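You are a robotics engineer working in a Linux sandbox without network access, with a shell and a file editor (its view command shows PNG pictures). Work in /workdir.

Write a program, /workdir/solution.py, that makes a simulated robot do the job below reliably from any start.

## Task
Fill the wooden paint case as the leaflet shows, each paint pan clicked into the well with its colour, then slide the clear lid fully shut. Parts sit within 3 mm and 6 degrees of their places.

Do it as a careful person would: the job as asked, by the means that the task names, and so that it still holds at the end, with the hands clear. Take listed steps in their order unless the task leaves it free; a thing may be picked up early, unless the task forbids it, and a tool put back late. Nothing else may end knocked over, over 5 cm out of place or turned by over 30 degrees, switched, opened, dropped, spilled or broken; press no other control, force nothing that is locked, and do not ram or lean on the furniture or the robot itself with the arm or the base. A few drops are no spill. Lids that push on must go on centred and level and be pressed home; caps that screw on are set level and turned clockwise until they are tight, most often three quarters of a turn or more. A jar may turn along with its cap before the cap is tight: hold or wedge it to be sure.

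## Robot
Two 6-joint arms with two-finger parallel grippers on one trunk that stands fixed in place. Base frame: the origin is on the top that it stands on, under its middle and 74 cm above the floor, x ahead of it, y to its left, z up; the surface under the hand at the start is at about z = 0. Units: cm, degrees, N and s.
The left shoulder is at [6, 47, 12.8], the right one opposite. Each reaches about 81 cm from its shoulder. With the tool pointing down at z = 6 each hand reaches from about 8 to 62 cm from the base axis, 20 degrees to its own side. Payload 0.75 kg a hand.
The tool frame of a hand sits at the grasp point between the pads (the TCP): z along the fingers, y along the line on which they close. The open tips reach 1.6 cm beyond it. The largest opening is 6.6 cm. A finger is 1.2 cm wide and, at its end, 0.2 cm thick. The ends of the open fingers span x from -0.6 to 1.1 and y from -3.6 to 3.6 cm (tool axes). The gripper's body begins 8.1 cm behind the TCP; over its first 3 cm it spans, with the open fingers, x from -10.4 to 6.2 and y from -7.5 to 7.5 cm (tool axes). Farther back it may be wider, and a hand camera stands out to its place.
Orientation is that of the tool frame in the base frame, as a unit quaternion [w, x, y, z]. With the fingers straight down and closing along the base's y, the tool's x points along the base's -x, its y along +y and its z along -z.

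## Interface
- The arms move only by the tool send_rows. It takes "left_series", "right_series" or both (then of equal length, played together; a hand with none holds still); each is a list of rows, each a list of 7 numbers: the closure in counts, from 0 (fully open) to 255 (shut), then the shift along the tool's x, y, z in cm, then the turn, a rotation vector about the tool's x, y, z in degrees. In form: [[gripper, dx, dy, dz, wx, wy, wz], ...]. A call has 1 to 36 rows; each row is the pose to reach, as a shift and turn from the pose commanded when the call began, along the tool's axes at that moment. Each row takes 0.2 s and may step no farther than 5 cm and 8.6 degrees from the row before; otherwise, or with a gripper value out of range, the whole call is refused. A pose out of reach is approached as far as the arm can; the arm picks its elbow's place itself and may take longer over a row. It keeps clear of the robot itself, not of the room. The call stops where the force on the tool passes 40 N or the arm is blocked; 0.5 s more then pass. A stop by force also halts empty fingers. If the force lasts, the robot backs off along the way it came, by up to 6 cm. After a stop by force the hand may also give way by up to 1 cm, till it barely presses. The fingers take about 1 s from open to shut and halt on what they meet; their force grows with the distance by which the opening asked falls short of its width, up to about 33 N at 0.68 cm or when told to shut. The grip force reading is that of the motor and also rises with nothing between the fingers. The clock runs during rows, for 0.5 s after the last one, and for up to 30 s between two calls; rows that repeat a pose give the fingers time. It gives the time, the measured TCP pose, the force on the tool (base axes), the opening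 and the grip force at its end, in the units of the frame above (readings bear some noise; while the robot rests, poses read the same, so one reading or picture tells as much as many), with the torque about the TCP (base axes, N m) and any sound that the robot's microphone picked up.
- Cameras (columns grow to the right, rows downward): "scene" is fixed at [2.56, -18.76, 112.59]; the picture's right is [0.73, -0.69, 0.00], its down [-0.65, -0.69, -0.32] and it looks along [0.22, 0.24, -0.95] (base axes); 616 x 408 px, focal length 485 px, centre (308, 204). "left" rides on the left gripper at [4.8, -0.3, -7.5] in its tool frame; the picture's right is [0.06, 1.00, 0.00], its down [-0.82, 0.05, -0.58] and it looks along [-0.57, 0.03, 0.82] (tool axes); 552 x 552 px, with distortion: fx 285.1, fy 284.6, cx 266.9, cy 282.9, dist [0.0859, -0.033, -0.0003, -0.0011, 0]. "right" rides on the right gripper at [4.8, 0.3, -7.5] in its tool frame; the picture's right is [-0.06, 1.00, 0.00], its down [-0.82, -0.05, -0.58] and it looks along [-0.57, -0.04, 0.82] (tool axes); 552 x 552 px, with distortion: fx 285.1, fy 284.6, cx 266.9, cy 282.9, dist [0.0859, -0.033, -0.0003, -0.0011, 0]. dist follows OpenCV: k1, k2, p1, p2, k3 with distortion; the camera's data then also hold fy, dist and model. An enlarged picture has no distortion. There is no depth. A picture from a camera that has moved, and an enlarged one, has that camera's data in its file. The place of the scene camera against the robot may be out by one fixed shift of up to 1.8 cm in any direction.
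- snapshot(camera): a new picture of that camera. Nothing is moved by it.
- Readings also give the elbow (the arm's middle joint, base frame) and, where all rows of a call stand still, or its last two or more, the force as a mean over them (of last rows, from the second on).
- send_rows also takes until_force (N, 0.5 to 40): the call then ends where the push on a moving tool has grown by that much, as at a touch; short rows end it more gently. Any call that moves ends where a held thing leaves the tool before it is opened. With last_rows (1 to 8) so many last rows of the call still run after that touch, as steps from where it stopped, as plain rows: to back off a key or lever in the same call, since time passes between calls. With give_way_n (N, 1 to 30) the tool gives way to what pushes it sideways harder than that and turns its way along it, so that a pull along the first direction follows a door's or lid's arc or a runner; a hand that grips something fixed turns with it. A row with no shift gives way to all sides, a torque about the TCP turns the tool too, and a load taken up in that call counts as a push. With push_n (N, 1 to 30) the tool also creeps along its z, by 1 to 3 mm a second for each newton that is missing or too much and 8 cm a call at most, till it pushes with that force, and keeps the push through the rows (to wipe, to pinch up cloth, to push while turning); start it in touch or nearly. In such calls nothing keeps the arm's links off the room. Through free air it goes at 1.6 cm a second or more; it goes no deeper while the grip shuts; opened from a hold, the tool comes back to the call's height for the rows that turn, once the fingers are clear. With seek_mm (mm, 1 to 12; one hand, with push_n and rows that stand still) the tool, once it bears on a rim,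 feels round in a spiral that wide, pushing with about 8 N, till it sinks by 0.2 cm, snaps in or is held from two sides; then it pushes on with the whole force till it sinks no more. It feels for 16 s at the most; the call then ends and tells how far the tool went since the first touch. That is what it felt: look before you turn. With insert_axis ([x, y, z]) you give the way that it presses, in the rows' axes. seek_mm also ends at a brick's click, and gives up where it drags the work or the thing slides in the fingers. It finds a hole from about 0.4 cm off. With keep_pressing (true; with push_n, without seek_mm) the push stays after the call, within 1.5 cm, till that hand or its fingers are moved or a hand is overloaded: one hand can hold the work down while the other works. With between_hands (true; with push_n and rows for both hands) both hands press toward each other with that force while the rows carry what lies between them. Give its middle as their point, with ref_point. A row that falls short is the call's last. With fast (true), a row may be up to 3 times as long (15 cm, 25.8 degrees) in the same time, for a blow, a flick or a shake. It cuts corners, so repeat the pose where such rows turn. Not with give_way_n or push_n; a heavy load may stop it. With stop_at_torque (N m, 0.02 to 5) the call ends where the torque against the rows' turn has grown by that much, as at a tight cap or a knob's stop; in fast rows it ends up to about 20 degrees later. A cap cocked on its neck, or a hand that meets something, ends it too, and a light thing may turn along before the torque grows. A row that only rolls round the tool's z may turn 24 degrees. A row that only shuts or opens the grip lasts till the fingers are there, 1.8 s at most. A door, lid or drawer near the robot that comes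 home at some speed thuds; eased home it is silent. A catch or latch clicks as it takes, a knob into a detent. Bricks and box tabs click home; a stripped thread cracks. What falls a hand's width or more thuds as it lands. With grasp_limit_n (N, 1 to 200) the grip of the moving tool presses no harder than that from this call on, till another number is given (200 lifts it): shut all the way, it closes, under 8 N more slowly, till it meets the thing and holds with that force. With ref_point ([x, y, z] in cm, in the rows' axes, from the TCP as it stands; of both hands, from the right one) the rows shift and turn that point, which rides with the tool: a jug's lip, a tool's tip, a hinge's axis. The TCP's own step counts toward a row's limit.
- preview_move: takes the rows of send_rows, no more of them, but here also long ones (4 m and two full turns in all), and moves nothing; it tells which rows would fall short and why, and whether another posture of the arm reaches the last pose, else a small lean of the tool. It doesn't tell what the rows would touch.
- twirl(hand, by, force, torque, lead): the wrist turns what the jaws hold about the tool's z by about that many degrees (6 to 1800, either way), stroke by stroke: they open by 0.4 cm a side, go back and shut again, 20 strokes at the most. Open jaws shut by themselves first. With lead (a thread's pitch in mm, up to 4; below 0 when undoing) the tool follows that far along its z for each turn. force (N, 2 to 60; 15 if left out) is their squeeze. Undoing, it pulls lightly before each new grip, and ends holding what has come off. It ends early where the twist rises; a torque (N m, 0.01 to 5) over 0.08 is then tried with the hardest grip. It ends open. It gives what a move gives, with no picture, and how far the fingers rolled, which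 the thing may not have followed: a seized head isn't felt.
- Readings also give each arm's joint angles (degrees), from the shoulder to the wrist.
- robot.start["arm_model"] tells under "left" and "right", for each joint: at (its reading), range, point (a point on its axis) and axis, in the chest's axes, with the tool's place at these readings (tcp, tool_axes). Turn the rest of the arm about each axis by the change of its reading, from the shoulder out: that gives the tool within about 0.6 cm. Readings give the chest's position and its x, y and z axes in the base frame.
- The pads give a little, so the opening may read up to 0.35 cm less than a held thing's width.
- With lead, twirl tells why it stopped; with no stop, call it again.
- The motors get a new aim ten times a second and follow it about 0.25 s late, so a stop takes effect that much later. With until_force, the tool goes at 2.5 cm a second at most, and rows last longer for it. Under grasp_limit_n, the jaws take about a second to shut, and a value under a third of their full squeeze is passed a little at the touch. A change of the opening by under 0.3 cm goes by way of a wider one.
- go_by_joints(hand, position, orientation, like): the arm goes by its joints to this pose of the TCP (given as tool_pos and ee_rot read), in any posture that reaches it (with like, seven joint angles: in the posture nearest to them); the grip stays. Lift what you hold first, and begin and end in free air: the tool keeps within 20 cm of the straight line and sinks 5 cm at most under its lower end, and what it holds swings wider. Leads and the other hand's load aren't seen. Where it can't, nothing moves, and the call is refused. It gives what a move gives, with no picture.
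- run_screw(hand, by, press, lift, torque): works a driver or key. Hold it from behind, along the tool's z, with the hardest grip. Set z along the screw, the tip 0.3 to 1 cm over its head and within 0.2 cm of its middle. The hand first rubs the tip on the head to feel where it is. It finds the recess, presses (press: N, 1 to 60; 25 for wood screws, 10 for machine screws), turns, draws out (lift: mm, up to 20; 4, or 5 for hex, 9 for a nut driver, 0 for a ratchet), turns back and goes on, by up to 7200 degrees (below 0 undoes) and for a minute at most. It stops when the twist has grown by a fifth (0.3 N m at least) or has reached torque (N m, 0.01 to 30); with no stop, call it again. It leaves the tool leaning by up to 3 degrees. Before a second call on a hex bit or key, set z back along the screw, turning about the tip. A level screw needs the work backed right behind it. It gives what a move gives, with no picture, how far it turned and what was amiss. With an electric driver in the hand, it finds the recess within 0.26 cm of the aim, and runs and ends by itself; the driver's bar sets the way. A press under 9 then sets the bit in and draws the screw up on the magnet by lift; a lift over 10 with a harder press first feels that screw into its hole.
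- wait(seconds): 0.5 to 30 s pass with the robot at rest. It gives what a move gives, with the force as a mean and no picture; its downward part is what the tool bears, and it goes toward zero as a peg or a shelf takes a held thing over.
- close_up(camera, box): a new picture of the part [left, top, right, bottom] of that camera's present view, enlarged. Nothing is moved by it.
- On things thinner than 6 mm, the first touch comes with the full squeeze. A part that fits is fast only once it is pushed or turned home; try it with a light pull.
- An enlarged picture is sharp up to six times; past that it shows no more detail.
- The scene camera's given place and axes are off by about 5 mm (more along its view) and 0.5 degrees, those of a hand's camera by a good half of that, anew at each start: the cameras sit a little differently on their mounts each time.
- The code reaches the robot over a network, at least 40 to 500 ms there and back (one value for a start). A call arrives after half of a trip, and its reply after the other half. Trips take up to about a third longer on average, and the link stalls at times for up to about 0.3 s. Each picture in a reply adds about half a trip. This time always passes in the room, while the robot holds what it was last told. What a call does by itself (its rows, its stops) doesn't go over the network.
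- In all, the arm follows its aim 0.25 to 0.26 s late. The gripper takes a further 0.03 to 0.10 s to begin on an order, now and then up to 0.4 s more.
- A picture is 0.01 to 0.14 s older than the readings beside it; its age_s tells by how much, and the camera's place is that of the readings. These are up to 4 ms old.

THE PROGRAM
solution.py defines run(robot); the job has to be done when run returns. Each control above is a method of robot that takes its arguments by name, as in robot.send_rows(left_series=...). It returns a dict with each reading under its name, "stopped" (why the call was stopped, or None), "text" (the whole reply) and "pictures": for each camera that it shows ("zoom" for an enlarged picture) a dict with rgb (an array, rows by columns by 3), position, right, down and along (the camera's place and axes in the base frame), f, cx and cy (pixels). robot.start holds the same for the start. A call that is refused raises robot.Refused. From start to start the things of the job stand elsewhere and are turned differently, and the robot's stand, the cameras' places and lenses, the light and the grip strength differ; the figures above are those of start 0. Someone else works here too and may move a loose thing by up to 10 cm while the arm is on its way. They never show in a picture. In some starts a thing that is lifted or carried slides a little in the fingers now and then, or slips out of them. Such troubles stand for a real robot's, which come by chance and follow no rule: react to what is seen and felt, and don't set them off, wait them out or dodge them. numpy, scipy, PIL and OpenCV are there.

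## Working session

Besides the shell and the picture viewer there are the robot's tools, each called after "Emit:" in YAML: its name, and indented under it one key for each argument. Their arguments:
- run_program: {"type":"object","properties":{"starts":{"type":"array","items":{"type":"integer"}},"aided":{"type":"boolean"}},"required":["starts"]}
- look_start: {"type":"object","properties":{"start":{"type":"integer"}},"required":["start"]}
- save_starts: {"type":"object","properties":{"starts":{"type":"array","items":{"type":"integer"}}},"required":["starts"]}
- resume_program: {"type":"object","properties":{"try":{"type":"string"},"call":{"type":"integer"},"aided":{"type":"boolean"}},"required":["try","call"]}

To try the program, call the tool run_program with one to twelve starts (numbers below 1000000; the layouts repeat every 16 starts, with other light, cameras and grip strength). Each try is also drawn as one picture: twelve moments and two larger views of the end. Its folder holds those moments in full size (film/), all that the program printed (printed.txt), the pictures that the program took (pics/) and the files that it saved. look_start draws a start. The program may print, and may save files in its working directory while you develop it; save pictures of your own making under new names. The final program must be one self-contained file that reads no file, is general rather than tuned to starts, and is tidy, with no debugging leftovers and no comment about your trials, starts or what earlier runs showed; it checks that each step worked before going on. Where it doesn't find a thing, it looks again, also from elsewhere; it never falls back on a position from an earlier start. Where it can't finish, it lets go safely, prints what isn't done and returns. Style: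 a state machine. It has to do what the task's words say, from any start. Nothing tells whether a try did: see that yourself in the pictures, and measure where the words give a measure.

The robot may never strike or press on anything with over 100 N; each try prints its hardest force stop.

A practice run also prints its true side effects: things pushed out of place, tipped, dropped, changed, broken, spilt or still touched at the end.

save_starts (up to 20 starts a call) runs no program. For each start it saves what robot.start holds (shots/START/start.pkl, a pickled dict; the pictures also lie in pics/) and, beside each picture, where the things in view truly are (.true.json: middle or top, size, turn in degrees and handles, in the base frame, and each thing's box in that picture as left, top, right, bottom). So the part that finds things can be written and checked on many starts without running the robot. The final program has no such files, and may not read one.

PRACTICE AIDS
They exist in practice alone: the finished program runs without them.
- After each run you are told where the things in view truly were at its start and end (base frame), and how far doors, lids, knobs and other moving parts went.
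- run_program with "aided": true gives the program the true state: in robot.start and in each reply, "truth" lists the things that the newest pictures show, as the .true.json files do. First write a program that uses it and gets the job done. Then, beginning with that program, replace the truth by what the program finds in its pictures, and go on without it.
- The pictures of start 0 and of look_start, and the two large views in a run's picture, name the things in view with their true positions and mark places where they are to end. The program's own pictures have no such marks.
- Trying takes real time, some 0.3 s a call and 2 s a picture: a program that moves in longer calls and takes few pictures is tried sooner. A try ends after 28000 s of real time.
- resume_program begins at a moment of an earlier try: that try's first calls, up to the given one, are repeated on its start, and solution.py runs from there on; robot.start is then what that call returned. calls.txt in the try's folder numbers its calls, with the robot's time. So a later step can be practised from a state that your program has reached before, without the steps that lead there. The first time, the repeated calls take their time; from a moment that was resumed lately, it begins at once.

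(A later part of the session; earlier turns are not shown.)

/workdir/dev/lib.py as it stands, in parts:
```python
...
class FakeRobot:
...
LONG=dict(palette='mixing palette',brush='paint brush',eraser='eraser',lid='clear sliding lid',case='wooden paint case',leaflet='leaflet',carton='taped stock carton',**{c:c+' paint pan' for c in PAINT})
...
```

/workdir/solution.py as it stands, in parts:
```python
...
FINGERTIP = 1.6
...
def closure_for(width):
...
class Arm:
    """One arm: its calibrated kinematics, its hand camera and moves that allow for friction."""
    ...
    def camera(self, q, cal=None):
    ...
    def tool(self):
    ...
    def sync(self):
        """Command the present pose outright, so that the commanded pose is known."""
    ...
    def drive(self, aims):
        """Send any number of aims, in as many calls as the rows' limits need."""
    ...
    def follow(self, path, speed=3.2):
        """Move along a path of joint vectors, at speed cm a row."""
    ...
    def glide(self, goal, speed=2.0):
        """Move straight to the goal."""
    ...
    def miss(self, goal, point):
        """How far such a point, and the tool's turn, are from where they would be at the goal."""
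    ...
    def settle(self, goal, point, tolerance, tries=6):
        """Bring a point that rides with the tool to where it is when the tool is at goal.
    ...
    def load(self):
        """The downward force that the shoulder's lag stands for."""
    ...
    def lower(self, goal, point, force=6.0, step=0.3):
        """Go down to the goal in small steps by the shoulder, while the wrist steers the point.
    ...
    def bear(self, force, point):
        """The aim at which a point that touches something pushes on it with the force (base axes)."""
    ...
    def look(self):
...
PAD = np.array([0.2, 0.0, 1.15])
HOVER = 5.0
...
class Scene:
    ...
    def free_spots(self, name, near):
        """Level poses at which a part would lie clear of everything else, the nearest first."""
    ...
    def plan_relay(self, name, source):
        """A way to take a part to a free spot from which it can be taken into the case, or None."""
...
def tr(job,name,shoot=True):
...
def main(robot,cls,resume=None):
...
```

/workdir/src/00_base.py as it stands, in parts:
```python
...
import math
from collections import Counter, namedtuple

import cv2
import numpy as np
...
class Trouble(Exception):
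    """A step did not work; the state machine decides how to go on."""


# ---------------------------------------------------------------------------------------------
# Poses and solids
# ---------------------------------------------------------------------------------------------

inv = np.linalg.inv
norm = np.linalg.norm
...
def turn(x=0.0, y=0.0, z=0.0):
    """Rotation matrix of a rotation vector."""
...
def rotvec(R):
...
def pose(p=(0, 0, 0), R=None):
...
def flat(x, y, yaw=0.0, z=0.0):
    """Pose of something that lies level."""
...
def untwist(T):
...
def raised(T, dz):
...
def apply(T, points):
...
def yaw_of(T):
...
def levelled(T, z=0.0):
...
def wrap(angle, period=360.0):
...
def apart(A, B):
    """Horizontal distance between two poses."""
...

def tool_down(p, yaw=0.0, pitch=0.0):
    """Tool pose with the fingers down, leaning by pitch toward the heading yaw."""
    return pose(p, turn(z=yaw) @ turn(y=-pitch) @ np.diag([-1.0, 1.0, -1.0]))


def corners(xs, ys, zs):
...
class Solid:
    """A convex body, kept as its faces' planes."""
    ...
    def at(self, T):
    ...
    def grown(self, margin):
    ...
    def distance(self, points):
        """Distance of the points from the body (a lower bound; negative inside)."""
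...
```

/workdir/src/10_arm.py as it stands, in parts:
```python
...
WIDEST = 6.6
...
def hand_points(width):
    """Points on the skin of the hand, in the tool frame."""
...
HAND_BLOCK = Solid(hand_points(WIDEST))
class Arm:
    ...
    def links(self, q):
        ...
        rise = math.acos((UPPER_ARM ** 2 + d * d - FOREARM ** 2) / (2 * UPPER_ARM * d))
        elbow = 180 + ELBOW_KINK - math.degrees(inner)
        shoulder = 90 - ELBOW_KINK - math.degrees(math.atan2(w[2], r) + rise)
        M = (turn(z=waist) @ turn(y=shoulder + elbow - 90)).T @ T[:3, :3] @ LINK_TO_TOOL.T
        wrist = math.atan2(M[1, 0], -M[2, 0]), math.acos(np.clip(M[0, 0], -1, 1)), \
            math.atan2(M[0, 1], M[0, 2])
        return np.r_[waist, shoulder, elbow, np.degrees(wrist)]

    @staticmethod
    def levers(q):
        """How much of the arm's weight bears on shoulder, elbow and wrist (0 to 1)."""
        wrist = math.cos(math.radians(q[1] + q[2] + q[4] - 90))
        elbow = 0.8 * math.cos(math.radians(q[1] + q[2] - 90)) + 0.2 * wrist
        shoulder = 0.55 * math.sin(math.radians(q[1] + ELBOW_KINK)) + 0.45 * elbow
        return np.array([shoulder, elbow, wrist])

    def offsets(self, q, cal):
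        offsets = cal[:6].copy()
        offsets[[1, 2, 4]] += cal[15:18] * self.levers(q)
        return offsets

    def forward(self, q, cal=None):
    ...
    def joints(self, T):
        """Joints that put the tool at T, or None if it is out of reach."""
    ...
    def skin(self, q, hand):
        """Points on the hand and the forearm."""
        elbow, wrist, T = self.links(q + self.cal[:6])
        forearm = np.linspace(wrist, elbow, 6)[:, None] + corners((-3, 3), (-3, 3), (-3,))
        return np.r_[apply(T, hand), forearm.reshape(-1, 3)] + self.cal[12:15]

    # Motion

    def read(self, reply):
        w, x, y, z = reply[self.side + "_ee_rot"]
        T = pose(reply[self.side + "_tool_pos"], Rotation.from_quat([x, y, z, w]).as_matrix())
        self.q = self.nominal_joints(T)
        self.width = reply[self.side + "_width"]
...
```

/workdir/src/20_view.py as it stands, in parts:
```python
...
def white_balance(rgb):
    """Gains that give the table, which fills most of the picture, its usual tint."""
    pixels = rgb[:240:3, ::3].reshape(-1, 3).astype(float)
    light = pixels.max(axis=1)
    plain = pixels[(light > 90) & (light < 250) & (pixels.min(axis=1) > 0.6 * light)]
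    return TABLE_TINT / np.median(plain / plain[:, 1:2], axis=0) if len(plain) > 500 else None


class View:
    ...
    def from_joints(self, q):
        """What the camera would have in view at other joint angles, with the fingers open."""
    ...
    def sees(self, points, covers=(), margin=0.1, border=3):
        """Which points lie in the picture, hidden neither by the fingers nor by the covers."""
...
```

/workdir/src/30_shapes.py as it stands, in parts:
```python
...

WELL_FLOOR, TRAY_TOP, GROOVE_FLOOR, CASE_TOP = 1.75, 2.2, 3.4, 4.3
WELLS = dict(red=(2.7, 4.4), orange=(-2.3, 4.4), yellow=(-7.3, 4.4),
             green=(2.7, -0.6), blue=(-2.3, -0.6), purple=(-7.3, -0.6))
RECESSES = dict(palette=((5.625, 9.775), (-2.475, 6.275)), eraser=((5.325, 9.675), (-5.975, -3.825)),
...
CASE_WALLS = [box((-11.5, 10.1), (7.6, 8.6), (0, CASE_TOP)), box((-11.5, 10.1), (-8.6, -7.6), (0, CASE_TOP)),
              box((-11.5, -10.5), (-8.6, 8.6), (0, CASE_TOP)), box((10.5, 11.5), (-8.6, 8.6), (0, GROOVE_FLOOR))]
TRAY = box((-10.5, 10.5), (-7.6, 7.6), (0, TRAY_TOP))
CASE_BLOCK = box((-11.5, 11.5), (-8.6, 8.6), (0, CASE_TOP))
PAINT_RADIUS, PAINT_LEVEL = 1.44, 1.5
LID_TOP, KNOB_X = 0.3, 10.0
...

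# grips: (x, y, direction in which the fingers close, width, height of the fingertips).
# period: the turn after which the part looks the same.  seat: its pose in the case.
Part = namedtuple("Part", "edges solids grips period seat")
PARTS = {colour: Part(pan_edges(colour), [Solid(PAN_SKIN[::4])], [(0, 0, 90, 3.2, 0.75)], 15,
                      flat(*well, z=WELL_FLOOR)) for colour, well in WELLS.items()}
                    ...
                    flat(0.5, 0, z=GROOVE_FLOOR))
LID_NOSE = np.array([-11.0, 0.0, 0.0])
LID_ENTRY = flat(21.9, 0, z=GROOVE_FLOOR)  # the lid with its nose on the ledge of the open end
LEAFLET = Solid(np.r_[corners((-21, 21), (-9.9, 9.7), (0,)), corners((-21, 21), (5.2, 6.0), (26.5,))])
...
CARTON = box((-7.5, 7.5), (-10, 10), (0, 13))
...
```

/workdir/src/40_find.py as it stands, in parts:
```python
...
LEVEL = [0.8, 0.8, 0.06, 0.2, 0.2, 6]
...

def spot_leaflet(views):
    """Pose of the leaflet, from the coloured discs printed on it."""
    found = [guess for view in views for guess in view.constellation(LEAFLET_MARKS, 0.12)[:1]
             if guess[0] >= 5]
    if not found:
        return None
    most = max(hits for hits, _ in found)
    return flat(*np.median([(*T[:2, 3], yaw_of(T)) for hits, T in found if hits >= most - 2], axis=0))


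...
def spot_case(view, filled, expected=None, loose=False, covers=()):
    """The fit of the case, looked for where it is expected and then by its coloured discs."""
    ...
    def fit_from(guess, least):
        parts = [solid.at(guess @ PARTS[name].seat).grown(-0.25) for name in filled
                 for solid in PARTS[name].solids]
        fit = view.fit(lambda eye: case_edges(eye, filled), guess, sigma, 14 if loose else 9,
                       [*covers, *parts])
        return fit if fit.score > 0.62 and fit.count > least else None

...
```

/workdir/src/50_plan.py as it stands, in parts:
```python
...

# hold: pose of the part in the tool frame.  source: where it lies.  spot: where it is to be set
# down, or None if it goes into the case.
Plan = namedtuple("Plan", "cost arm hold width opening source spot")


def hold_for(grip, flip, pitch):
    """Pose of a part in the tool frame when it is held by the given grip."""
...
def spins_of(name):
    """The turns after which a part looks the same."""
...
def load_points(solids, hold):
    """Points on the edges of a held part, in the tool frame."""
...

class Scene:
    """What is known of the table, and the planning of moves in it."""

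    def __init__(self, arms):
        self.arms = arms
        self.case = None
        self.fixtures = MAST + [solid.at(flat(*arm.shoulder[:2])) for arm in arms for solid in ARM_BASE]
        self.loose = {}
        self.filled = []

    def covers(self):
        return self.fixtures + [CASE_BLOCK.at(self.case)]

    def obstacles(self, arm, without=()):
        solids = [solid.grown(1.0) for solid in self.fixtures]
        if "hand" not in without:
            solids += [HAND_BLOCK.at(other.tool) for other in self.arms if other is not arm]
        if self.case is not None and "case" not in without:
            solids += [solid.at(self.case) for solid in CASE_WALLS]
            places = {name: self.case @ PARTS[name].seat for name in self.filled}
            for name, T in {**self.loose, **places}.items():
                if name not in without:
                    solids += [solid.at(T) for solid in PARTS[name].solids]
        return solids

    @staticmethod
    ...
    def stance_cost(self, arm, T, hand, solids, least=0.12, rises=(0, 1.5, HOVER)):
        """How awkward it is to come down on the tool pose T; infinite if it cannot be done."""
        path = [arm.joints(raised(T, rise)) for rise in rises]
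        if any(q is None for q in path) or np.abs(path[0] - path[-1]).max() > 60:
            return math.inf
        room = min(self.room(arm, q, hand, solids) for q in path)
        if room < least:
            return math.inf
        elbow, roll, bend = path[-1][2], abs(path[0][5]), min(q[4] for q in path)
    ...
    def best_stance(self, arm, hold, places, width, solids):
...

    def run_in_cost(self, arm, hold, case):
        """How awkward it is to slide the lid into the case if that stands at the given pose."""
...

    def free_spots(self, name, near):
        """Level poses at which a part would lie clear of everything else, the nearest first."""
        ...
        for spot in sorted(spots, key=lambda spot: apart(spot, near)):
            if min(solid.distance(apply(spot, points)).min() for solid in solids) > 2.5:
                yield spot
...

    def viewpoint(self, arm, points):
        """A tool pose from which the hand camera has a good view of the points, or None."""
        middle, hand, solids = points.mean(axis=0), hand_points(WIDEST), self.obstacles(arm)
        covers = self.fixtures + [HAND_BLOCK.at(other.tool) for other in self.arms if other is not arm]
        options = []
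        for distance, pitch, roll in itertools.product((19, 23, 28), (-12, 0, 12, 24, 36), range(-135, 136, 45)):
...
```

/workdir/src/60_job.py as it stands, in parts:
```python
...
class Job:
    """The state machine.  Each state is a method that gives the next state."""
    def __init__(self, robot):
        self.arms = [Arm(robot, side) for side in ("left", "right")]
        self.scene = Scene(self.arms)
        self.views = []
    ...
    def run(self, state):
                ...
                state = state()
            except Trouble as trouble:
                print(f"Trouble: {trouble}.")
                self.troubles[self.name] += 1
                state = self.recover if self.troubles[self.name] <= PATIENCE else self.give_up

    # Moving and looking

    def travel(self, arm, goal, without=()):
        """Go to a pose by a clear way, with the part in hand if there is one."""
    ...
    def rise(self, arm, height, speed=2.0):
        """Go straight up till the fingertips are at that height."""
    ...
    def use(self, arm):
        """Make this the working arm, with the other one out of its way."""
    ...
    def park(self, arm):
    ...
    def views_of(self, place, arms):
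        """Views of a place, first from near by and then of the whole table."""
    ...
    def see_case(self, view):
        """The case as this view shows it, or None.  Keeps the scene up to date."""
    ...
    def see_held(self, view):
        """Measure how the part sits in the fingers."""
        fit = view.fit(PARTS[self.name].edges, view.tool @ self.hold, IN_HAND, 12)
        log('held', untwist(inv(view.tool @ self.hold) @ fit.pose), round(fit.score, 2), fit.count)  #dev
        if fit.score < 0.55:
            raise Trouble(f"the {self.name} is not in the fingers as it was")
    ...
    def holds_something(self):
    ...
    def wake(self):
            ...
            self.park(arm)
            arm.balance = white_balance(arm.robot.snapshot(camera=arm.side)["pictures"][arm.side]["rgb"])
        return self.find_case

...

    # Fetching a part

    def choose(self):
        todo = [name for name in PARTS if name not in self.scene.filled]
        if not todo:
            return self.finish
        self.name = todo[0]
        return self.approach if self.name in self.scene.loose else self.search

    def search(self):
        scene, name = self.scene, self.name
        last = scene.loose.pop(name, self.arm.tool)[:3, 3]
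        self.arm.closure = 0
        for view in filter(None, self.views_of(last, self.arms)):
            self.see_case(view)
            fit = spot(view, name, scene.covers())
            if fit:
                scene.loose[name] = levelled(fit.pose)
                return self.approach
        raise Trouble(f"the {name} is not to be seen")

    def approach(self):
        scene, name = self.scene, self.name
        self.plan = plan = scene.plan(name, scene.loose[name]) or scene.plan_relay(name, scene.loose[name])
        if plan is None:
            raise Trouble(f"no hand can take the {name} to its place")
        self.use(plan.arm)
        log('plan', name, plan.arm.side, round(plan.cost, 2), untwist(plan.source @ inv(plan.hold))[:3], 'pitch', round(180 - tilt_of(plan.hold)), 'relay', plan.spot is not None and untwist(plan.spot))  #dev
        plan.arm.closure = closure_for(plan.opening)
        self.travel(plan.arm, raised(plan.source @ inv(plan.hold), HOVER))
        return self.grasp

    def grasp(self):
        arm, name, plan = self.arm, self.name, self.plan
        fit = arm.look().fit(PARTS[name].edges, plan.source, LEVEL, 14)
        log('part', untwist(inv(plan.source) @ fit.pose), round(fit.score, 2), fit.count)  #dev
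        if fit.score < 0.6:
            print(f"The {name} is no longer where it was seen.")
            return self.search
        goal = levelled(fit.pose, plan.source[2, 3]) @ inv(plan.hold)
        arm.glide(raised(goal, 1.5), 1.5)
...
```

View /workdir/runs/015_start1/pics/000_scene.png

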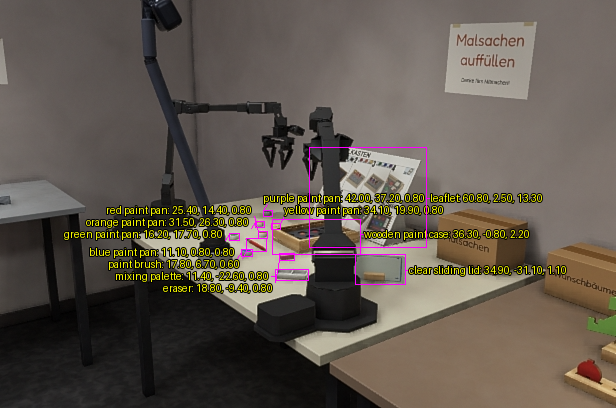

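View /workdir/runs/015_start1/pics/000_right.png

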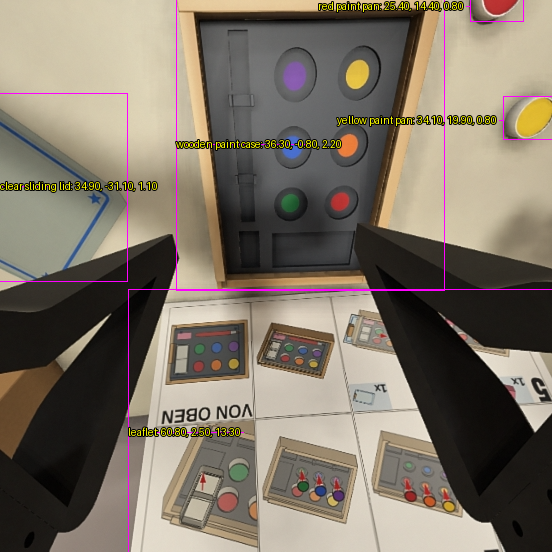

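```bash
cd /workdir; cp -r src tmp/src_v1; python3 - <<'EOF'
import re
def sub(f,a,b,n=1):
    s=open(f).read(); assert s.count(a)>=1,(f,a); open(f,'w').write(s.replace(a,b) if n==0 else s.replace(a,b,n))

# ---- arm: solids of the arm for the other arm's planning
sub('src/10_arm.py','''        return np.r_[apply(T, hand), forearm.reshape(-1, 3)] + self.cal[12:15]
''','''        return np.r_[apply(T, hand), forearm.reshape(-1, 3)] + self.cal[12:15]

    def solids(self, q):
        """The hand and the forearm as bodies."""
        elbow, wrist, _ = self.links(q + self.cal[:6])
        forearm = np.array([wrist, elbow])[:, None] + corners(*[(-3, 3)] * 3) + self.cal[12:15]
        return [HAND_BLOCK.at(self.forward(q)), Solid(forearm.reshape(-1, 3))]
''')

sub('src/30_shapes.py','''LID_NOSE =''','''CASE_GRIPS = [(-11, 1.9, 0, 1.0, 2.7), (0.2, 8.1, 90, 1.0, 2.7), (0.2, -8.1, 90, 1.0, 2.7)]
LID_NOSE =''')

p='src/50_plan.py'
sub(p,'''# hold: pose of the part in the tool frame.  source: where it lies.  spot: where it is to be set
# down, or None if it goes into the case.
Plan = namedtuple("Plan", "cost arm hold width opening source spot")
''','''PITCHES = (0, 12, -12, 24, -24, 35, -35)

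# hold: pose of the thing in the tool frame.  source: where it lies.  spot: where it is to be put
# on the table, or None if it goes into the case.
Plan = namedtuple("Plan", "cost arm pitch hold width opening source spot")
''')
sub(p,'''        self.filled = []

''','''        self.filled = []
        self.failures = Counter()  # of parts, by arm and pitch

''')
sub(p,'''            solids += [HAND_BLOCK.at(other.tool) for other in self.arms if other is not arm]
        if self.case is not None and "case" not in without:
            solids += [solid.at(self.case) for solid in CASE_WALLS]
            places = {name: self.case @ PARTS[name].seat for name in self.filled}
            for name, T in {**self.loose, **places}.items():
                if name not in without:
                    solids += [solid.at(T) for solid in PARTS[name].solids]
        return solids
''','''            solids += [solid for other in self.arms if other is not arm for solid in other.solids(other.q)]
        places = dict(self.loose)
        if self.case is not None and "case" not in without:
            solids += [solid.at(self.case) for solid in CASE_WALLS]
            places.update({name: self.case @ PARTS[name].seat for name in self.filled})
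        return solids + [solid.at(T) for name, T in places.items() if name not in without
                         for solid in PARTS[name].solids]
''')
s=open(p).read()
a=s.index('    def run_in_cost'); b=s.index('    def free_spots')
s=s[:a]+'''    def run_in_cost(self, arm, hold):
        """How awkward it is to slide the lid in."""
        hand, solids = hand_points(2.5), self.obstacles(arm, ["case", "lid", "hand"])
        points = load_points(PARTS["lid"].solids, self.case @ LID_ENTRY @ flat(1.5, 0))
        if clearance(points, solids) < 0:
            return math.inf
        return max(self.stance_cost(arm, self.case @ lid @ inv(hold), hand, solids, rises=(0, 2))
                   for lid in (LID_ENTRY @ flat(1.5, 0), LID_ENTRY @ flat(-10, 0), PARTS["lid"].seat))

    def placing_cost(self, name, arm, hold, spot=None):
        """How awkward it is to put a part, held like this, on a spot or into the case."""
        if name == "lid" and spot is None:
            return self.run_in_cost(arm, hold)
        end = self.case @ PARTS[name].seat if spot is None else spot
        return self.best_stance(arm, hold, [end @ spin for spin in spins_of(name)],
                                PARTS[name].grip[3] + 0.5, self.obstacles(arm, [name, "hand"]))[0]

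    def ways_to_hold(self, name):
        """Each arm, pitch and hold for a part, with what that choice costs."""
        flips = (0, 180) if PARTS[name].period == 360 else (0,)
        for pitch, arm, flip in itertools.product(PITCHES, self.arms, flips):
            cost = abs(pitch) / 12 + 0.1 * (pitch < 0) + 1.5 * self.failures[name, arm.side, pitch]
            yield cost, arm, pitch, hold_for(PARTS[name].grip, flip, pitch)

    def can_place(self, name, most=math.inf):
        return any(cost + self.placing_cost(name, arm, hold) < most
                   for cost, arm, _, hold in self.ways_to_hold(name) if cost < most)

    def plan(self, name, source, spot=None):
        """The best way for one arm to take a part from source to a spot or into the case, or None."""
        best, least, width = None, math.inf, PARTS[name].grip[3]
        for cost, arm, pitch, hold in self.ways_to_hold(name):
            cost += self.placing_cost(name, arm, hold, spot) if cost < least else 0
            for slack, extra in ((2.0, 0), (1.0, 1)):
                if cost + extra < least:
                    picking, start = self.best_stance(arm, hold, [source @ spin for spin in spins_of(name)],
                                                      width + slack, self.obstacles(arm, [name, "hand"]))
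                    if cost + extra + picking < least:
                        least = cost + extra + picking
                        best = Plan(least, arm, pitch, hold, width, width + slack, start, spot)
        return best

'''+s[b:]
s=s.replace('''            if min(solid.distance(apply(spot, points)).min() for solid in solids) > 2.5:''','''            if clearance(apply(spot, points), solids) > 2.5:''')
s=s.replace('''    @staticmethod
    def room(arm, q, hand, solids):
        points = arm.skin(q, hand)
        return min(solid.distance(points).min() for solid in solids)

''','')
s=s.replace('self.room(arm, q, hand, solids)','clearance(arm.skin(q, hand), solids)')
s=s.replace('''class Scene:''','''def clearance(points, solids):
    return min(solid.distance(points).min() for solid in solids)


def drag_path(start, end):
    """Poses of the case on its way across the table: it is shifted first and then turned."""
    shift, spin = end[:3, 3] - start[:3, 3], wrap(yaw_of(end) - yaw_of(start))
    shifts = [pose(shift * share) @ start for share in np.linspace(0, 1, 2 + int(norm(shift) / 2))]
    return shifts + [shifts[-1] @ flat(0, 0, a) for a in np.linspace(0, spin, 2 + int(abs(spin) / 6))[1:]]


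class Scene:''')
s=s.replace('''    def viewpoint(self, arm, points):
        """A tool pose from which the hand camera has a good view of the points, or None."""
        middle, hand, solids = points.mean(axis=0), hand_points(WIDEST), self.obstacles(arm)
        covers = self.fixtures + [HAND_BLOCK.at(other.tool) for other in self.arms if other is not arm]
''','''    def plan_drag(self, name):
        """A way to drag the case by a wall to the nearest pose at which the part can go in, or None."""
        hand, solids = hand_points(2.4), self.obstacles(None, ["case", "hand"])
        skin, trial = load_points([CASE_BLOCK], np.eye(4)), copy.copy(self)
        room = min(0.5, clearance(apply(self.case, skin), solids) - 0.2)
        moves = corners(range(-16, 17, 4), range(-16, 17, 4), range(-180, 180, 15))
        for dx, dy, spin in sorted(moves, key=lambda move: norm(move / (5, 5, 30))):
            spot = pose((dx, dy, 0)) @ self.case @ flat(0, 0, spin)
            path = drag_path(self.case, spot)
            if any(clearance(apply(T, skin), solids) < room for T in path[::-1]):
                continue
            for error in ((0, 0, 0), (1.5, 0, 5), (1.5, 0, -5)):
                trial.case = spot @ flat(*error)
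                if not trial.can_place(name, 2.5):
                    break
            else:
                plans = []
                for arm, grip, flip, pitch in itertools.product(self.arms, CASE_GRIPS, (0, 180), PITCHES[:3]):
                    hold = hold_for(grip, flip, pitch)
                    cost = max(self.stance_cost(arm, T @ inv(hold), hand, solids) for T in path)
                    if cost < 2 and np.abs(np.diff([arm.joints(T @ inv(hold)) for T in path], axis=0)).max() < 30:
                        cost += abs(pitch) / 12 + 1.5 * self.failures[name, arm.side, pitch]
                        plans.append(Plan(cost, arm, pitch, hold, grip[3], 2.4, self.case, spot))
                if plans:
                    return min(plans, key=lambda plan: plan.cost)
        return None

    def viewpoint(self, arm, points, keep_off=()):
        """A tool pose from which the hand camera has a good view of the points, or None."""
        middle, hand, solids = points.mean(axis=0), hand_points(WIDEST), [*self.obstacles(arm), *keep_off]
        covers = self.obstacles(arm, ["case", *PARTS])
''')
open(p,'w').write(s)

p='src/30_shapes.py'
sub(p,'# grips: (x, y,','# grip: (x, y,'); sub(p,'"edges solids grips period seat"','"edges solids grip period seat"')
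s=open(p).read()
s=re.sub(r'\[(\((?:0|1\.5|KNOB_X), 0, \d+, [\d.]+, [\d.]+\))\], (\d+),',r'\1, \2,',s)
open(p,'w').write(s)
EOF
grep -n "PARTS" src/30_shapes.py
```

```text
104:PARTS = {colour: Part(pan_edges(colour), [Solid(PAN_SKIN[::4])], (0, 0, 90, 3.2, 0.75), 15,
106:PARTS["palette"] = Part(palette_edges, [box((-2, 2), (-4.3, 4.3), (0, 1.5))], (0, 0, 90, 0.3, 0.6), 180,
108:PARTS["eraser"] = Part(eraser_edges, [box((-2.1, 2.1), (-1, 1), (0, 1.5))], (0, 0, 90, 2.0, 0.7), 180,
110:PARTS["brush"] = Part(brush_edges, [box((-7, 7), (-0.6, 0.6), (0, 1.2))], (1.5, 0, 90, 1.2, 0.28), 360,
112:PARTS["lid"] = Part(lid_edges, [box((-11, 11), (-8, 8), (0, LID_TOP)), KNOB], (KNOB_X, 0, 0, 1.6, 0.55), 360,
```

```bash
cd /workdir; python3 - <<'EOF'
p='src/60_job.py'
s=open(p).read()
def sub(a,b):
    global s
    assert s.count(a)==1,(s.count(a),a); s=s.replace(a,b)
sub('''        self.arms = [Arm(robot, side) for side in ("left", "right")]
''','''        self.robot = robot
        self.arms = [Arm(robot, side) for side in ("left", "right")]
''')
sub('''            except Trouble as trouble:''','''            except (Trouble, self.robot.Refused) as trouble:''')
sub('''            arm.balance = white_balance(arm.robot.snapshot(camera=arm.side)["pictures"][arm.side]["rgb"])
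''','''            arm.balance = white_balance(self.robot.snapshot(camera=arm.side)["pictures"][arm.side]["rgb"])
''')
sub('''        """Measure how the part sits in the fingers."""
''','''        """Measure how the part sits in the fingers."""
        if not self.holds_something():
            raise Trouble(f"the {self.name} has slipped out of the fingers")
''')
a=s.index('    # Fetching a part')
s=s[:a]+'''    # Fetching a part

    def choose(self):
        todo = [name for name in PARTS if name not in self.scene.filled]
        if not todo:
            return self.finish
        self.name = todo[0]
        return self.approach if self.name in self.scene.loose else self.search

    def search(self):
        scene, name = self.scene, self.name
        last = scene.loose.pop(name, self.arm.tool)[:3, 3]
        self.arm.closure = 0
        for view in filter(None, self.views_of(last, self.arms)):
            self.see_case(view)
            place = locate(view, name, scene)
            if place is not None:
                log('found', untwist(place)); tr(self, name, False)  #dev
                scene.loose[name] = place
                return self.approach
        raise Trouble(f"the {name} is not to be seen")

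    def approach(self):
        scene, name = self.scene, self.name
        source = scene.loose[name]
        if not scene.can_place(name):
            return self.take_case
        self.plan = plan = scene.plan(name, source) or scene.plan_relay(name, source)
        if plan is None:
            raise Trouble(f"no hand can take the {name} to its place")
        log('plan', name, plan.arm.side, round(plan.cost, 2), untwist(plan.source @ inv(plan.hold))[:3], 'pitch', plan.pitch, 'relay', plan.spot is not None and untwist(plan.spot))  #dev
        self.hover()
        return self.grasp

    def hover(self):
        """Bring the opened fingers over what the plan has them take."""
        plan = self.plan
        self.use(plan.arm)
        plan.arm.closure = closure_for(plan.opening)
        self.travel(plan.arm, raised(plan.source @ inv(plan.hold), HOVER))

    def close_on(self, goal, what):
        """Come down to the goal and shut the fingers."""
        arm, width = self.arm, self.plan.width
        arm.glide(raised(goal, 2.0), 1.5)
        arm.settle(raised(goal, 2.0), PAD, (0.2, 0.2, 0.6, 2, 2, 2))
        arm.glide(raised(goal, 0.5), 0.7)
        if arm.lower(goal, PAD) > 0.35:
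            raise Trouble(f"the fingers do not get down round the {what}")
        arm.grip(0)
        log('grasped', arm.miss(goal, PAD), arm.width)  #dev
        if not width - 0.45 < arm.width < width + 0.3 or not self.holds_something():
            raise Trouble(f"the fingers did not close on the {what}")

    def grasp(self):
        arm, name, plan = self.arm, self.name, self.plan
        fit = arm.look().fit(PARTS[name].edges, plan.source, LEVEL, 14)
        log('part', untwist(inv(plan.source) @ fit.pose), round(fit.score, 2), fit.count)  #dev
        if fit.score < 0.6:
            raise Missing(f"the {name} is no longer where it was seen")
        source = levelled(fit.pose, plan.source[2, 3])
        goal = source @ inv(plan.hold)
        self.close_on(goal, name)
        self.hold = inv(arm.tool) @ source
        self.hold[1, 3] = plan.hold[1, 3]
        del self.scene.loose[name]
        if self.in_grooves():
            return self.shut_lid
        if not arm.glide(raised(arm.tool, max(1.5, CASE_TOP + 1 - source[2, 3])), 1.5):
            raise Trouble(f"the {name} was not lifted")
        if plan.spot is not None:
            return self.set_down
        return self.carry_lid if name == "lid" else self.carry

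    def bring_over(self, target, height):
        """Carry the held part to above the target, turned as suits the arm.  Gives that turn of it."""
        arm, scene = self.arm, self.scene
        places = [target @ spin for spin in spins_of(self.name)]
        cost, place = scene.best_stance(arm, self.hold, places, self.plan.width + 0.5,
                                        scene.obstacles(arm, [self.name]))
        if cost == math.inf:
            raise Trouble(f"the {self.name} cannot be put in its place as it is held")
        self.travel(arm, raised(place @ inv(self.hold), height))
        return inv(target) @ place

    def release(self):
        self.hold = None
        self.arm.grip(self.plan.width + 0.7, self.arm.aim)

    def set_down(self):
        arm = self.arm
        place = self.plan.spot @ self.bring_over(self.plan.spot, 5.3)
        with suppress(Trouble):
            self.see_held(arm.look())
        goal = place @ inv(self.hold)
        arm.glide(raised(goal, 0.8), 1.0)
        arm.lower(raised(goal, -0.15), self.hold[:3, 3], 3.0)
        self.scene.loose[self.name] = levelled(arm.tool @ self.hold)
        self.release()
        self.rise(arm, 6)
        tr(self, self.name)  #dev
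        return self.choose

    # Moving the case, where a part cannot go in as it stands

    def take_case(self):
        scene = self.scene
        self.plan = plan = scene.plan_drag(self.name)
        if plan is None:
            raise Trouble(f"the case cannot be moved to where the {self.name} can go in")
        log('drag', plan.arm.side, round(plan.cost, 2), untwist(inv(plan.hold)), untwist(plan.spot))  #dev
        self.hover()
        if self.see_case(self.arm.look()) is None or shifted(scene.case, plan.source) > 1.5:
            return self.regain_case
        self.close_on(scene.case @ inv(plan.hold), "wall of the case")
        return self.drag_case

    def drag_case(self):
        arm, plan = self.arm, self.plan
        path = [arm.joints(T @ inv(plan.hold)) for T in drag_path(plan.source, plan.spot)[1:]]
        arm.follow(path, 0.6)
        self.scene.case = levelled(arm.tool @ plan.hold)
        tr(self, 'lid')  #dev
        self.release()
        self.rise(arm, 8)
        return self.regain_case

    def regain_case(self):
        arms = self.arms if self.hold is None else [self.arm]
        for view in filter(None, self.views_of(self.scene.case[:3, 3], arms)):
            if self.see_case(view) is not None:
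                return self.choose if self.hold is None else self.carry_lid if self.name == "lid" else self.carry
        raise Trouble("the case is not to be seen")

    # Putting a part in the case

    def carry(self):
        arm, scene, seat = self.arm, self.scene, PARTS[self.name].seat
        spin = self.bring_over(scene.case @ seat, 4.3)
        expected, view = scene.case, arm.look()
        self.see_held(view)
        case = self.see_case(view)
        if case is None:
            return self.regain_case
        if shifted(case, expected) > 1.0:
            return self.carry
        self.goal = case @ seat @ spin
        return self.insert

    def insert(self):
        arm, name = self.arm, self.name
        arm.glide(raised(self.goal @ inv(self.hold), 1.4), 1.2)
        self.see_held(arm.look())
        goal, point = self.goal @ inv(self.hold), self.hold[:3, 3]
        arm.settle(raised(goal, 1.2), point, (0.12, 0.12, 0.35, 1.5, 1.5, 1.0))
        arm.heard.clear()
        left = arm.lower(raised(goal, 0.1), point) + 0.1
        log('left', left, arm.miss(goal, point))  #dev
        if not self.holds_something():
            raise Trouble(f"the {name} has slipped out of the fingers")
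        if left > 0.4:
            raise Trouble(f"the {name} does not go down into its place")
        self.release()
        return self.press if name in WELLS else self.check

    def press(self):
        """Push a pan home with the fingertips, harder and harder till it has clicked."""
        arm = self.arm
        goal = self.goal @ inv(self.plan.hold)
        goal = raised(goal, self.goal[2, 3] + PAINT_LEVEL - apply(goal, (0.35, 0, FINGERTIP))[2])
        arm.glide(raised(goal, 1.2), 1.2)
        arm.grip(0.4)
        arm.glide(raised(goal, 0.2), 0.5)
        for force in (6, 10, 15, 20):
            arm.drive([arm.bear((0, 0, -force), PAD)] * 2)
            log('pressed', arm.miss(goal, PAD), arm.load(), arm.heard)  #dev
            if force >= 10 and any("snap" in sound for sound in arm.heard):
                break
        arm.glide(raised(goal, 1.0), 1.0)
        return self.check

    def check(self):
        arm, name, scene = self.arm, self.name, self.scene
        arm.closure = 0
        self.rise(arm, 9)
        view = arm.look()
        scene.filled.append(name)
        case = self.see_case(view)
        tr(self, name)  #dev
        if case is None or not seated(view, case, name):
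            return self.inspect
        return self.inspect if len(scene.filled) == len(PARTS) - 1 else self.choose

    def inspect(self):
        """Look at the whole case from above and check each part that was put in."""
        scene = self.scene
        view, case = self.view_case()
        astray = [name for name in scene.filled if not seated(view, case, name)]
        scene.filled = [name for name in scene.filled if name not in astray]
        if astray:
            self.name = astray[0]
            raise Missing(f"the {self.name} does not sit in its place")
        return self.choose

    def view_case(self):
        """A view of the whole case, and the case's pose in it."""
        scene = self.scene
        points = apply(scene.case, corners((-10, -3, 3, 10), (-7, 0, 7), (TRAY_TOP,)))
        for arm in (self.arm, self.helper):
            self.use(arm)
            goal = scene.viewpoint(arm, points)
            if goal is not None:
                arm.closure = 0
                self.travel(arm, goal)
                view = arm.look()
                case = self.see_case(view)
                if case is not None:
                    return view, case
        for view in filter(None, self.views_of(scene.case[:3, 3], self.arms)):
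            if self.see_case(view) is not None:
                return self.view_case()
        raise Trouble("the case is not to be seen")

    # The lid

    @property
    def helper(self):
        return next(arm for arm in self.arms if arm is not self.arm)

    def in_grooves(self):
        """Whether the hand has the lid, with its nose under the lips of the case."""
        if self.name != "lid" or self.hold is None:
            return False
        nose = apply(inv(self.scene.case) @ self.arm.tool @ self.hold, LID_NOSE)
        return nose[0] < LIPS_END and abs(nose[1]) < 1 and abs(nose[2] - GROOVE_FLOOR) < 0.5

    def watch(self):
        """Have the other hand look at the case and the lid.  Gives the lid's nose in the case's frame."""
        arm, view = self.arm, self.helper.look()
        covers = [HAND_BLOCK.at(arm.tool)]
        case = spot_case(view, self.scene.filled, self.scene.case, covers=covers)
        lid = view.fit(lid_edges, arm.tool @ self.hold, [0.5, 0.5, 0.4, 1.5, 2.5, 1.5], 14, covers)
        log('watch case', case and (untwist(inv(self.scene.case) @ case.pose), round(case.score, 2), case.count), 'lid', untwist(inv(arm.tool @ self.hold) @ lid.pose), round(lid.score, 2), lid.count)  #dev
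        if case is None or lid.score < 0.55 or not self.holds_something():
            raise Trouble("the case and the lid are not seen where they should be")
        self.scene.case = levelled(case.pose)
        against = inv(case.pose) @ lid.pose
        self.hold = inv(arm.tool) @ self.scene.case @ against
        log('   nose', apply(against, LID_NOSE), 'knob', apply(against, (10, 0, 0)), rotvec(against[:3, :3])); tr(self, 'lid')  #dev
        return apply(against, LID_NOSE)

    def lid_goal(self, depth, nose=0.0, tail=0.0):
        """The tool pose at which the lid is that far in, with its nose and tail that much too high."""
        slope = math.degrees((nose - tail) / 21)
        lid = LID_ENTRY @ pose(LID_NOSE + (-depth, 0, nose), turn(y=slope)) @ pose(-LID_NOSE)
        return self.scene.case @ lid @ inv(self.hold)

    def carry_lid(self):
        arm, helper, scene = self.arm, self.helper, self.scene
        self.see_held(arm.look())
        if scene.run_in_cost(arm, self.hold) == math.inf:
            raise Trouble("the lid cannot be slid in as it is held")
        self.travel(arm, self.lid_goal(-1.5, 2.2, 2.2))
        self.see_held(arm.look())
        mouth = apply(scene.case, corners((4, 9, 14, 19), (-8, 0, 8), (GROOVE_FLOOR,)))
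        keep_off = [solid.grown(2.0) for solid in arm.solids(arm.joints(self.lid_goal(7.5)))]
        goal = scene.viewpoint(helper, mouth, keep_off)
        if goal is None:
            raise Trouble("the other hand cannot see the open end of the case")
        helper.closure = 0
        self.travel(helper, goal)
        return self.lay_lid

    def lay_lid(self):
        """Lay the lid's nose on the ledge in front of the grooves."""
        arm, expected = self.arm, self.scene.case
        self.watch()
        if shifted(self.scene.case, expected) > 1.5:
            self.park(self.helper)
            return self.carry_lid
        arm.glide(self.lid_goal(0, 0.9, 1.2), 1.0)
        for _ in range(3):
            self.watch()
            goal, nose = self.lid_goal(0, 0.8, 1.1), apply(self.hold, LID_NOSE)
            if norm(arm.miss(goal, nose)[:2]) < 0.2:
                break
            arm.settle(goal, nose, (0.12, 0.12, 0.25, 1.0, 1.0, 0.7))
        for sink in (0.2, 0.45, 0.7):
            arm.glide(self.lid_goal(0, -sink, 0.3), 0.4)
            _, y, z = self.watch()
            if abs(y) < 0.3 and abs(z - GROOVE_FLOOR) < 0.12:
                return self.enter_lid
        raise Trouble("the lid's nose does not lie on the ledge")

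    def enter_lid(self):
        for depth, sink in ((3.0, 0.1), (7.5, 0.0)):
            self.arm.glide(self.lid_goal(depth, -sink, sink), 0.5)
            if self.watch()[0] > LIPS_END + 2 - depth or not self.in_grooves():
                raise Trouble("the lid does not run in its grooves")
        return self.shut_lid

    def shut_lid(self):
        """Push the lid home with the fingers loose round its knob, so that it cannot jam."""
        arm = self.arm
        arm.grip(2.3)
        self.park(self.helper)
        near, home, back = (self.lid_goal(depth, 0.3, 0.3) for depth in (19.5, 22.5, 21.5))
        if (inv(self.scene.case) @ arm.tool @ self.hold)[0, 3] > 3:
            arm.glide(near, 1.0)
        arm.glide(home, 0.3)
        tr(self, 'lid')  #dev
        arm.glide(back, 0.5)
        self.hold = None
        self.rise(arm, 8, 1.0)
        return self.check_lid

    def check_lid(self):
        self.scene.filled.append("lid")
        return self.inspect

    # Troubles and endings

    def recover(self):
        """Get clear; then try again with the part as it is held, or begin afresh with it."""
        for arm in self.arms:
            arm.sync()
        if self.name == "case":
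            return self.wake
        arm, scene = self.arm, self.scene
        if self.plan is not None:
            scene.failures[self.name, arm.side, self.plan.pitch] += 1
        if self.hold is None or not self.holds_something():
            self.hold = None
            arm.grip(min(arm.width + 0.7, WIDEST))
            self.rise(arm, 8)
            return self.choose
        if self.in_grooves():
            arm.glide(self.lid_goal(-0.3, 0.1, 0.2), 0.6)
        arm.glide(raised(arm.tool, max(0.5, CASE_TOP + 1.5 - (arm.tool @ self.hold)[2, 3])), 1.0)
        self.park(self.helper)
        if self.troubles[self.name] % 2 and self.plan.spot is None:
            return self.regain_case if self.name == "lid" else self.carry
        return self.put_aside

    def put_aside(self):
        scene, name = self.scene, self.name
        for spot in scene.free_spots(name, self.arm.tool @ self.hold):
            if scene.placing_cost(name, self.arm, self.hold, spot) < 2:
                self.plan = self.plan._replace(spot=spot)
                return self.set_down
        raise Trouble(f"there is no free spot for the {name}")

    def give_up(self):
        with suppress(Trouble, self.robot.Refused):
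            if self.hold is not None and self.holds_something() and not self.in_grooves():
                self.put_aside()()
        return self.finish

    def finish(self):
        self.hold = None
        for arm in self.arms:
            with suppress(Trouble, self.robot.Refused):
                arm.grip(min(arm.width + 0.7, WIDEST))
                self.rise(arm, 8)
                self.park(arm)
        todo = [name for name in PARTS if name not in self.scene.filled]
        print("Not in place: " + ", ".join(todo) + "." if todo else "The case is filled and its lid is shut.")
        return None


def run(robot):
    job = Job(robot)
    job.run(job.wake)
'''
sub('''                self.troubles[self.name] += 1
''','''                self.troubles[self.name] += 1
                if isinstance(trouble, Missing):
                    self.scene.loose.pop(self.name, None)
''')
sub('''        last = scene.loose.pop(name, self.arm.tool)[:3, 3]
        self.arm.closure = 0
        for view in filter(None, self.views_of(last, self.arms)):''','''        self.arm.closure = 0
        for view in filter(None, self.views_of(self.arm.tool[:3, 3], self.arms)):''')
open(p,'w').write(s)

p='src/00_base.py'; s=open(p).read()
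sub('''from collections import Counter, namedtuple
''','''from collections import Counter, namedtuple
from contextlib import suppress
''')
sub('''the state machine decides how to go on."""
''','''the state machine decides how to go on."""


class Missing(Trouble):
    """A part is not where it was taken to be."""
''')
sub('''def tool_down(''','''def shifted(A, B):
    """How far a point 10 cm from the origin can be apart between two level poses."""
    return apart(A, B) + 10 * math.radians(abs(wrap(yaw_of(A) - yaw_of(B))))


def tool_down(''')
open(p,'w').write(s)

p='src/20_view.py'; s=open(p).read()
sub("if len(plain) > 500 else None","if len(plain) > 500 else np.ones(3)")
open(p,'w').write(s)

p='src/30_shapes.py'; s=open(p).read()
sub("WELL_FLOOR, TRAY_TOP, GROOVE_FLOOR, CASE_TOP = 1.75, 2.2, 3.4, 4.3\n","WELL_FLOOR, TRAY_TOP, GROOVE_FLOOR, CASE_TOP = 1.75, 2.2, 3.4, 4.3\nLIPS_END = 10.1\n")
open(p,'w').write(s)

p='src/40_find.py'; s=open(p).read()
sub('''def spot_leaflet(''','''def locate(view, name, scene):
    """Pose of a part that lies on the table or on the case, or None."""
    fit = spot(view, name, scene.covers())
    if fit:
        return levelled(fit.pose)
    walls = [] if name == "lid" else [solid.at(scene.case) for solid in (*CASE_WALLS, TRAY)]
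    fits = []
    for floor in (GROOVE_FLOOR, CASE_TOP) if name == "lid" else (TRAY_TOP, WELL_FLOOR + 1.5):
        fit = spot(view, name, scene.fixtures + walls, floor)
        if fit and apart(fit.pose, scene.case) < 22:
            fits.append((fit.score, levelled(fit.pose, floor)))
    return max(fits, key=lambda fit: fit[0])[1] if fits else None


def seated(view, case, name):
    """Whether the view shows the part in its place in the case."""
    seat = case @ PARTS[name].seat
    covers = [] if name == "lid" else [solid.at(case) for solid in (*CASE_WALLS, TRAY)]
    fit = view.fit(PARTS[name].edges, seat, [0.4, 0.3, 0.1, 1, 1, 3], 8, covers)
    error = untwist(inv(seat) @ fit.pose)
    log('seated', name, error, round(fit.score, 2), fit.count)  #dev
    return fit.score > 0.55 and norm(error[:2]) < 0.25 and abs(error[2]) < 0.25 and abs(error[5]) < 4


def spot_leaflet(''')
sub('''        parts = [solid.at(guess @ PARTS[name].seat).grown(-0.25) for name in filled
''','''        parts = [solid.at(guess @ PARTS[name].seat).grown(-0.25) for name in filled if name != "lid"
''')
open(p,'w').write(s)
EOF
cat > dev/go.py <<'EOF'
def run(robot): main(robot,Job)
EOF
cat > dev/build.sh <<'EOF'
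#!/bin/bash
# usage: build.sh [dev files...]  -> solution.py ; no args: final build (strips #dev lines)
cd /workdir
if [ $# -eq 0 ]; then cat src/*.py | grep -v '#dev$' > solution.py; else cat src/*.py "$@" > solution.py; fi
python3 -c "import ast;ast.parse(open('solution.py').read())"
EOF
cat > dev/t_plan.py <<'EOF'
exec(open('/workdir/dev/lib.py').read())
import json
def log(*a): pass
def layout(s):
    T={}
    for f in glob.glob(f'/workdir/shots/{s}/**/*.true.json',recursive=True):
        d=json.load(open(f)); d=d if isinstance(d,list) else d.get('things',d)
        for t in d: T[t['name']]=flat(*t['centre'][:2],t['yaw'])
    st=pickle.load(open(f'/workdir/shots/{s}/start.pkl','rb')); arms=[Arm(FakeRobot(st),x) for x in('left','right')]
    for a in arms: a.q=a.joints(tool_down((28,47*a.sign,24)))
    sc=Scene(arms); sc.case=T[LONG['case']]; sc.fixtures.append(LEAFLET.at(T.get('leaflet',flat(61,21,-90))))
    sc.fixtures.append(CARTON.at(T.get(LONG['carton'],flat(T['leaflet'][0,3]+2.5 if 'leaflet' in T else 63,-45,-88))@flat(0,0,90)).grown(.7))
    sc.loose={n:T[LONG[n]] for n in PARTS if LONG[n] in T}; return sc
if __name__=='__main__':
  for s in (map(int,sys.argv[1:]) if sys.argv[1:] else range(16)):
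    sc=layout(s); out=[]; t0=time.time()
    for n in PARTS:
        if n in sc.loose:
            t=time.time()
            if not sc.can_place(n):
                p=sc.plan_drag(n); out.append('DRAG '+(f'{p.arm.side[0]}{p.pitch} {untwist(inv(p.hold))[:2].round(0)} {untwist(p.spot)[[0,1,5]].round(0)} {p.cost:.1f}' if p else 'NONE')+f' {time.time()-t:.0f}s')
                if p: sc.case=p.spot
            p=sc.plan(n,sc.loose[n]) or sc.plan_relay(n,sc.loose[n])
            if p:
                out.append(f'{n[:3]} {p.arm.side[0]}{p.pitch} {p.cost:.1f}'+(f' RELAY{untwist(p.spot)[[0,1,5]].round(0)} {time.time()-t:.0f}s' if p.spot is not None else ''))
                if n=='lid':
                    if p.spot is not None: p=sc.plan(n,p.spot)
                    del sc.loose[n]; a=p.arm; h=sc.arms[a.side=='left']
                    a.q=a.joints(raised(sc.case@LID_ENTRY@flat(1.5,0)@inv(p.hold),2.2))
                    ko=[x.grown(2.0) for x in a.solids(a.joints(sc.case@LID_ENTRY@flat(-7.5,0)@inv(p.hold)))]
                    mouth=apply(sc.case, corners((4, 9, 14, 19), (-8, 0, 8), (GROOVE_FLOOR,)))
                    g=sc.viewpoint(h,mouth,ko)
                    out.append('view '+('NONE' if g is None else '%.2f d%.0f'%(h.last_view.from_joints(h.joints(g)).sees(mouth,a.solids(a.q)).mean(),norm(h.camera(h.joints(g))[:3,3]-mouth.mean(0)))))
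            else: out.append(n[:3]+' NONE')
            sc.loose.pop(n,0)
        sc.filled.append(n)
    print(s,' | '.join(out),round(time.time()-t0,1))
EOF
python3 dev/t_plan.py
```

```text
0 red l0 0.1 | ora l-24 2.1 | yel NONE | gre l0 0.0 | blu l0 0.0 | pur l0 0.3 | pal l0 0.3 | era l12 3.4 | bru l0 0.2 | lid r0 0.5 RELAY[24. -4.  0.] 0s | view NONE 35.2
1 red l0 0.7 | ora l0 0.3 | yel l0 1.7 | gre l12 1.4 | blu r0 1.1 | pur l0 0.4 | pal r-35 3.5 | era r0 2.5 | bru r0 0.4 | DRAG l0 [0. 8.] [ 28.  -1. -65.] 0.2 1s | lid r0 0.3 | view 1.00 d23 2.1
2 red l0 0.2 | yel l0 1.7 | gre l0 0.1 | blu l-12 1.1 | pur l0 0.3 | pal r-35 5.3 | era r0 0.7 RELAY[20.  0.  0.] 0s | bru l0 0.5 | lid r0 0.6 RELAY[ 24. -16. 135.] 0s | view 1.00 d28 1.2
3 red l0 0.8 | ora l0 0.3 | gre l0 0.1 | blu l-12 1.4 | pur l0 0.3 | pal r0 0.3 | era r0 1.6 | bru l0 0.8 | lid r0 0.6 | view 0.92 d19 0.9
4 red l12 1.3 | ora l0 0.3 | yel l0 1.6 | gre l0 0.1 | blu l0 0.0 | pur l0 0.3 | pal r0 0.4 | era r0 1.7 | bru r12 1.7 | lid r0 0.5 | view 0.92 d19 0.9
5 red l12 1.3 | ora l0 0.3 | yel l0 1.6 | gre l0 0.2 | pur l0 0.3 | pal r0 0.1 | era r0 1.6 | bru l0 2.1 | lid r0 0.6 | view 0.92 d19 0.8
6 red l12 1.1 | ora l0 0.5 | yel l0 1.6 | gre l0 0.1 | blu l0 0.0 | pur l0 0.3 | pal r0 0.6 | era r0 1.5 | bru r12 3.0 | lid r0 0.3 | view 1.00 d23 0.8
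7 red l0 0.2 | ora l0 0.8 | yel l0 1.9 | gre l0 0.1 | blu r12 1.2 | pur l0 0.3 | pal r0 0.4 | era r24 5.6 | bru l12 1.8 | lid r0 0.3 | view 0.92 d23 1.0
8 red l0 1.3 | ora l0 0.4 | yel l0 1.7 | gre l0 0.3 | blu l0 0.1 | pur l0 0.2 | pal r0 0.6 | era r0 1.8 | bru l-12 2.1 | lid r0 0.6 | view 0.92 d19 0.8
9 red l12 1.4 | ora l12 1.1 | yel l0 1.6 | gre l0 0.8 | blu l0 0.0 | pur l0 0.3 | pal r0 0.1 | era r0 1.5 | bru l0 0.5 | lid r0 0.5 | view 1.00 d23 0.8
10 red l12 2.0 | ora l12 1.1 | yel l0 1.6 | gre l12 1.0 | blu l0 0.0 | pur l0 0.3 | pal r0 2.3 | era r0 1.5 | bru l0 0.2 | lid r0 0.3 | view 0.92 d19 1.0
11 red l12 1.3 | ora l0 1.2 | yel l0 1.6 | gre l0 0.1 | blu l0 0.0 | pur l0 0.3 | pal r0 1.0 | bru l0 0.5 | lid r0 0.4 | view 0.92 d19 0.9
12 red l12 1.2 | ora l0 0.3 | yel l0 1.6 | gre l0 0.1 | blu l-12 2.4 | pur l0 0.3 | pal r0 0.6 | era r0 1.6 | bru r12 4.5 | lid r12 1.3 | view 0.92 d19 1.1
13 red l0 0.1 | ora l0 0.3 | yel l0 1.6 | gre l0 0.0 | pur l12 1.3 | pal l12 4.4 | era NONE | bru l0 0.5 | DRAG l0 [0. 8.] [ 27.  11. -79.] 0.2 1s | lid r0 0.6 | view 1.00 d28 12.0
14 red l35 3.4 | ora r12 1.3 | yel l12 2.5 | gre l24 2.7 | blu l12 1.3 | pur l0 0.9 | pal r0 0.4 | era r0 1.8 | bru r0 0.2 | DRAG r0 [ 0. -8.] [ 37.  -6. -90.] 0.2 0s | lid r12 1.2 | view 0.92 d19 1.5
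15 red l12 1.1 | ora l0 0.3 | yel l0 1.6 | gre l0 0.0 | blu l0 0.1 | pur l0 0.3 | pal r0 0.2 | era l24 5.1 | bru l0 0.4 | lid r0 0.3 | view 0.92 d19 1.0
```

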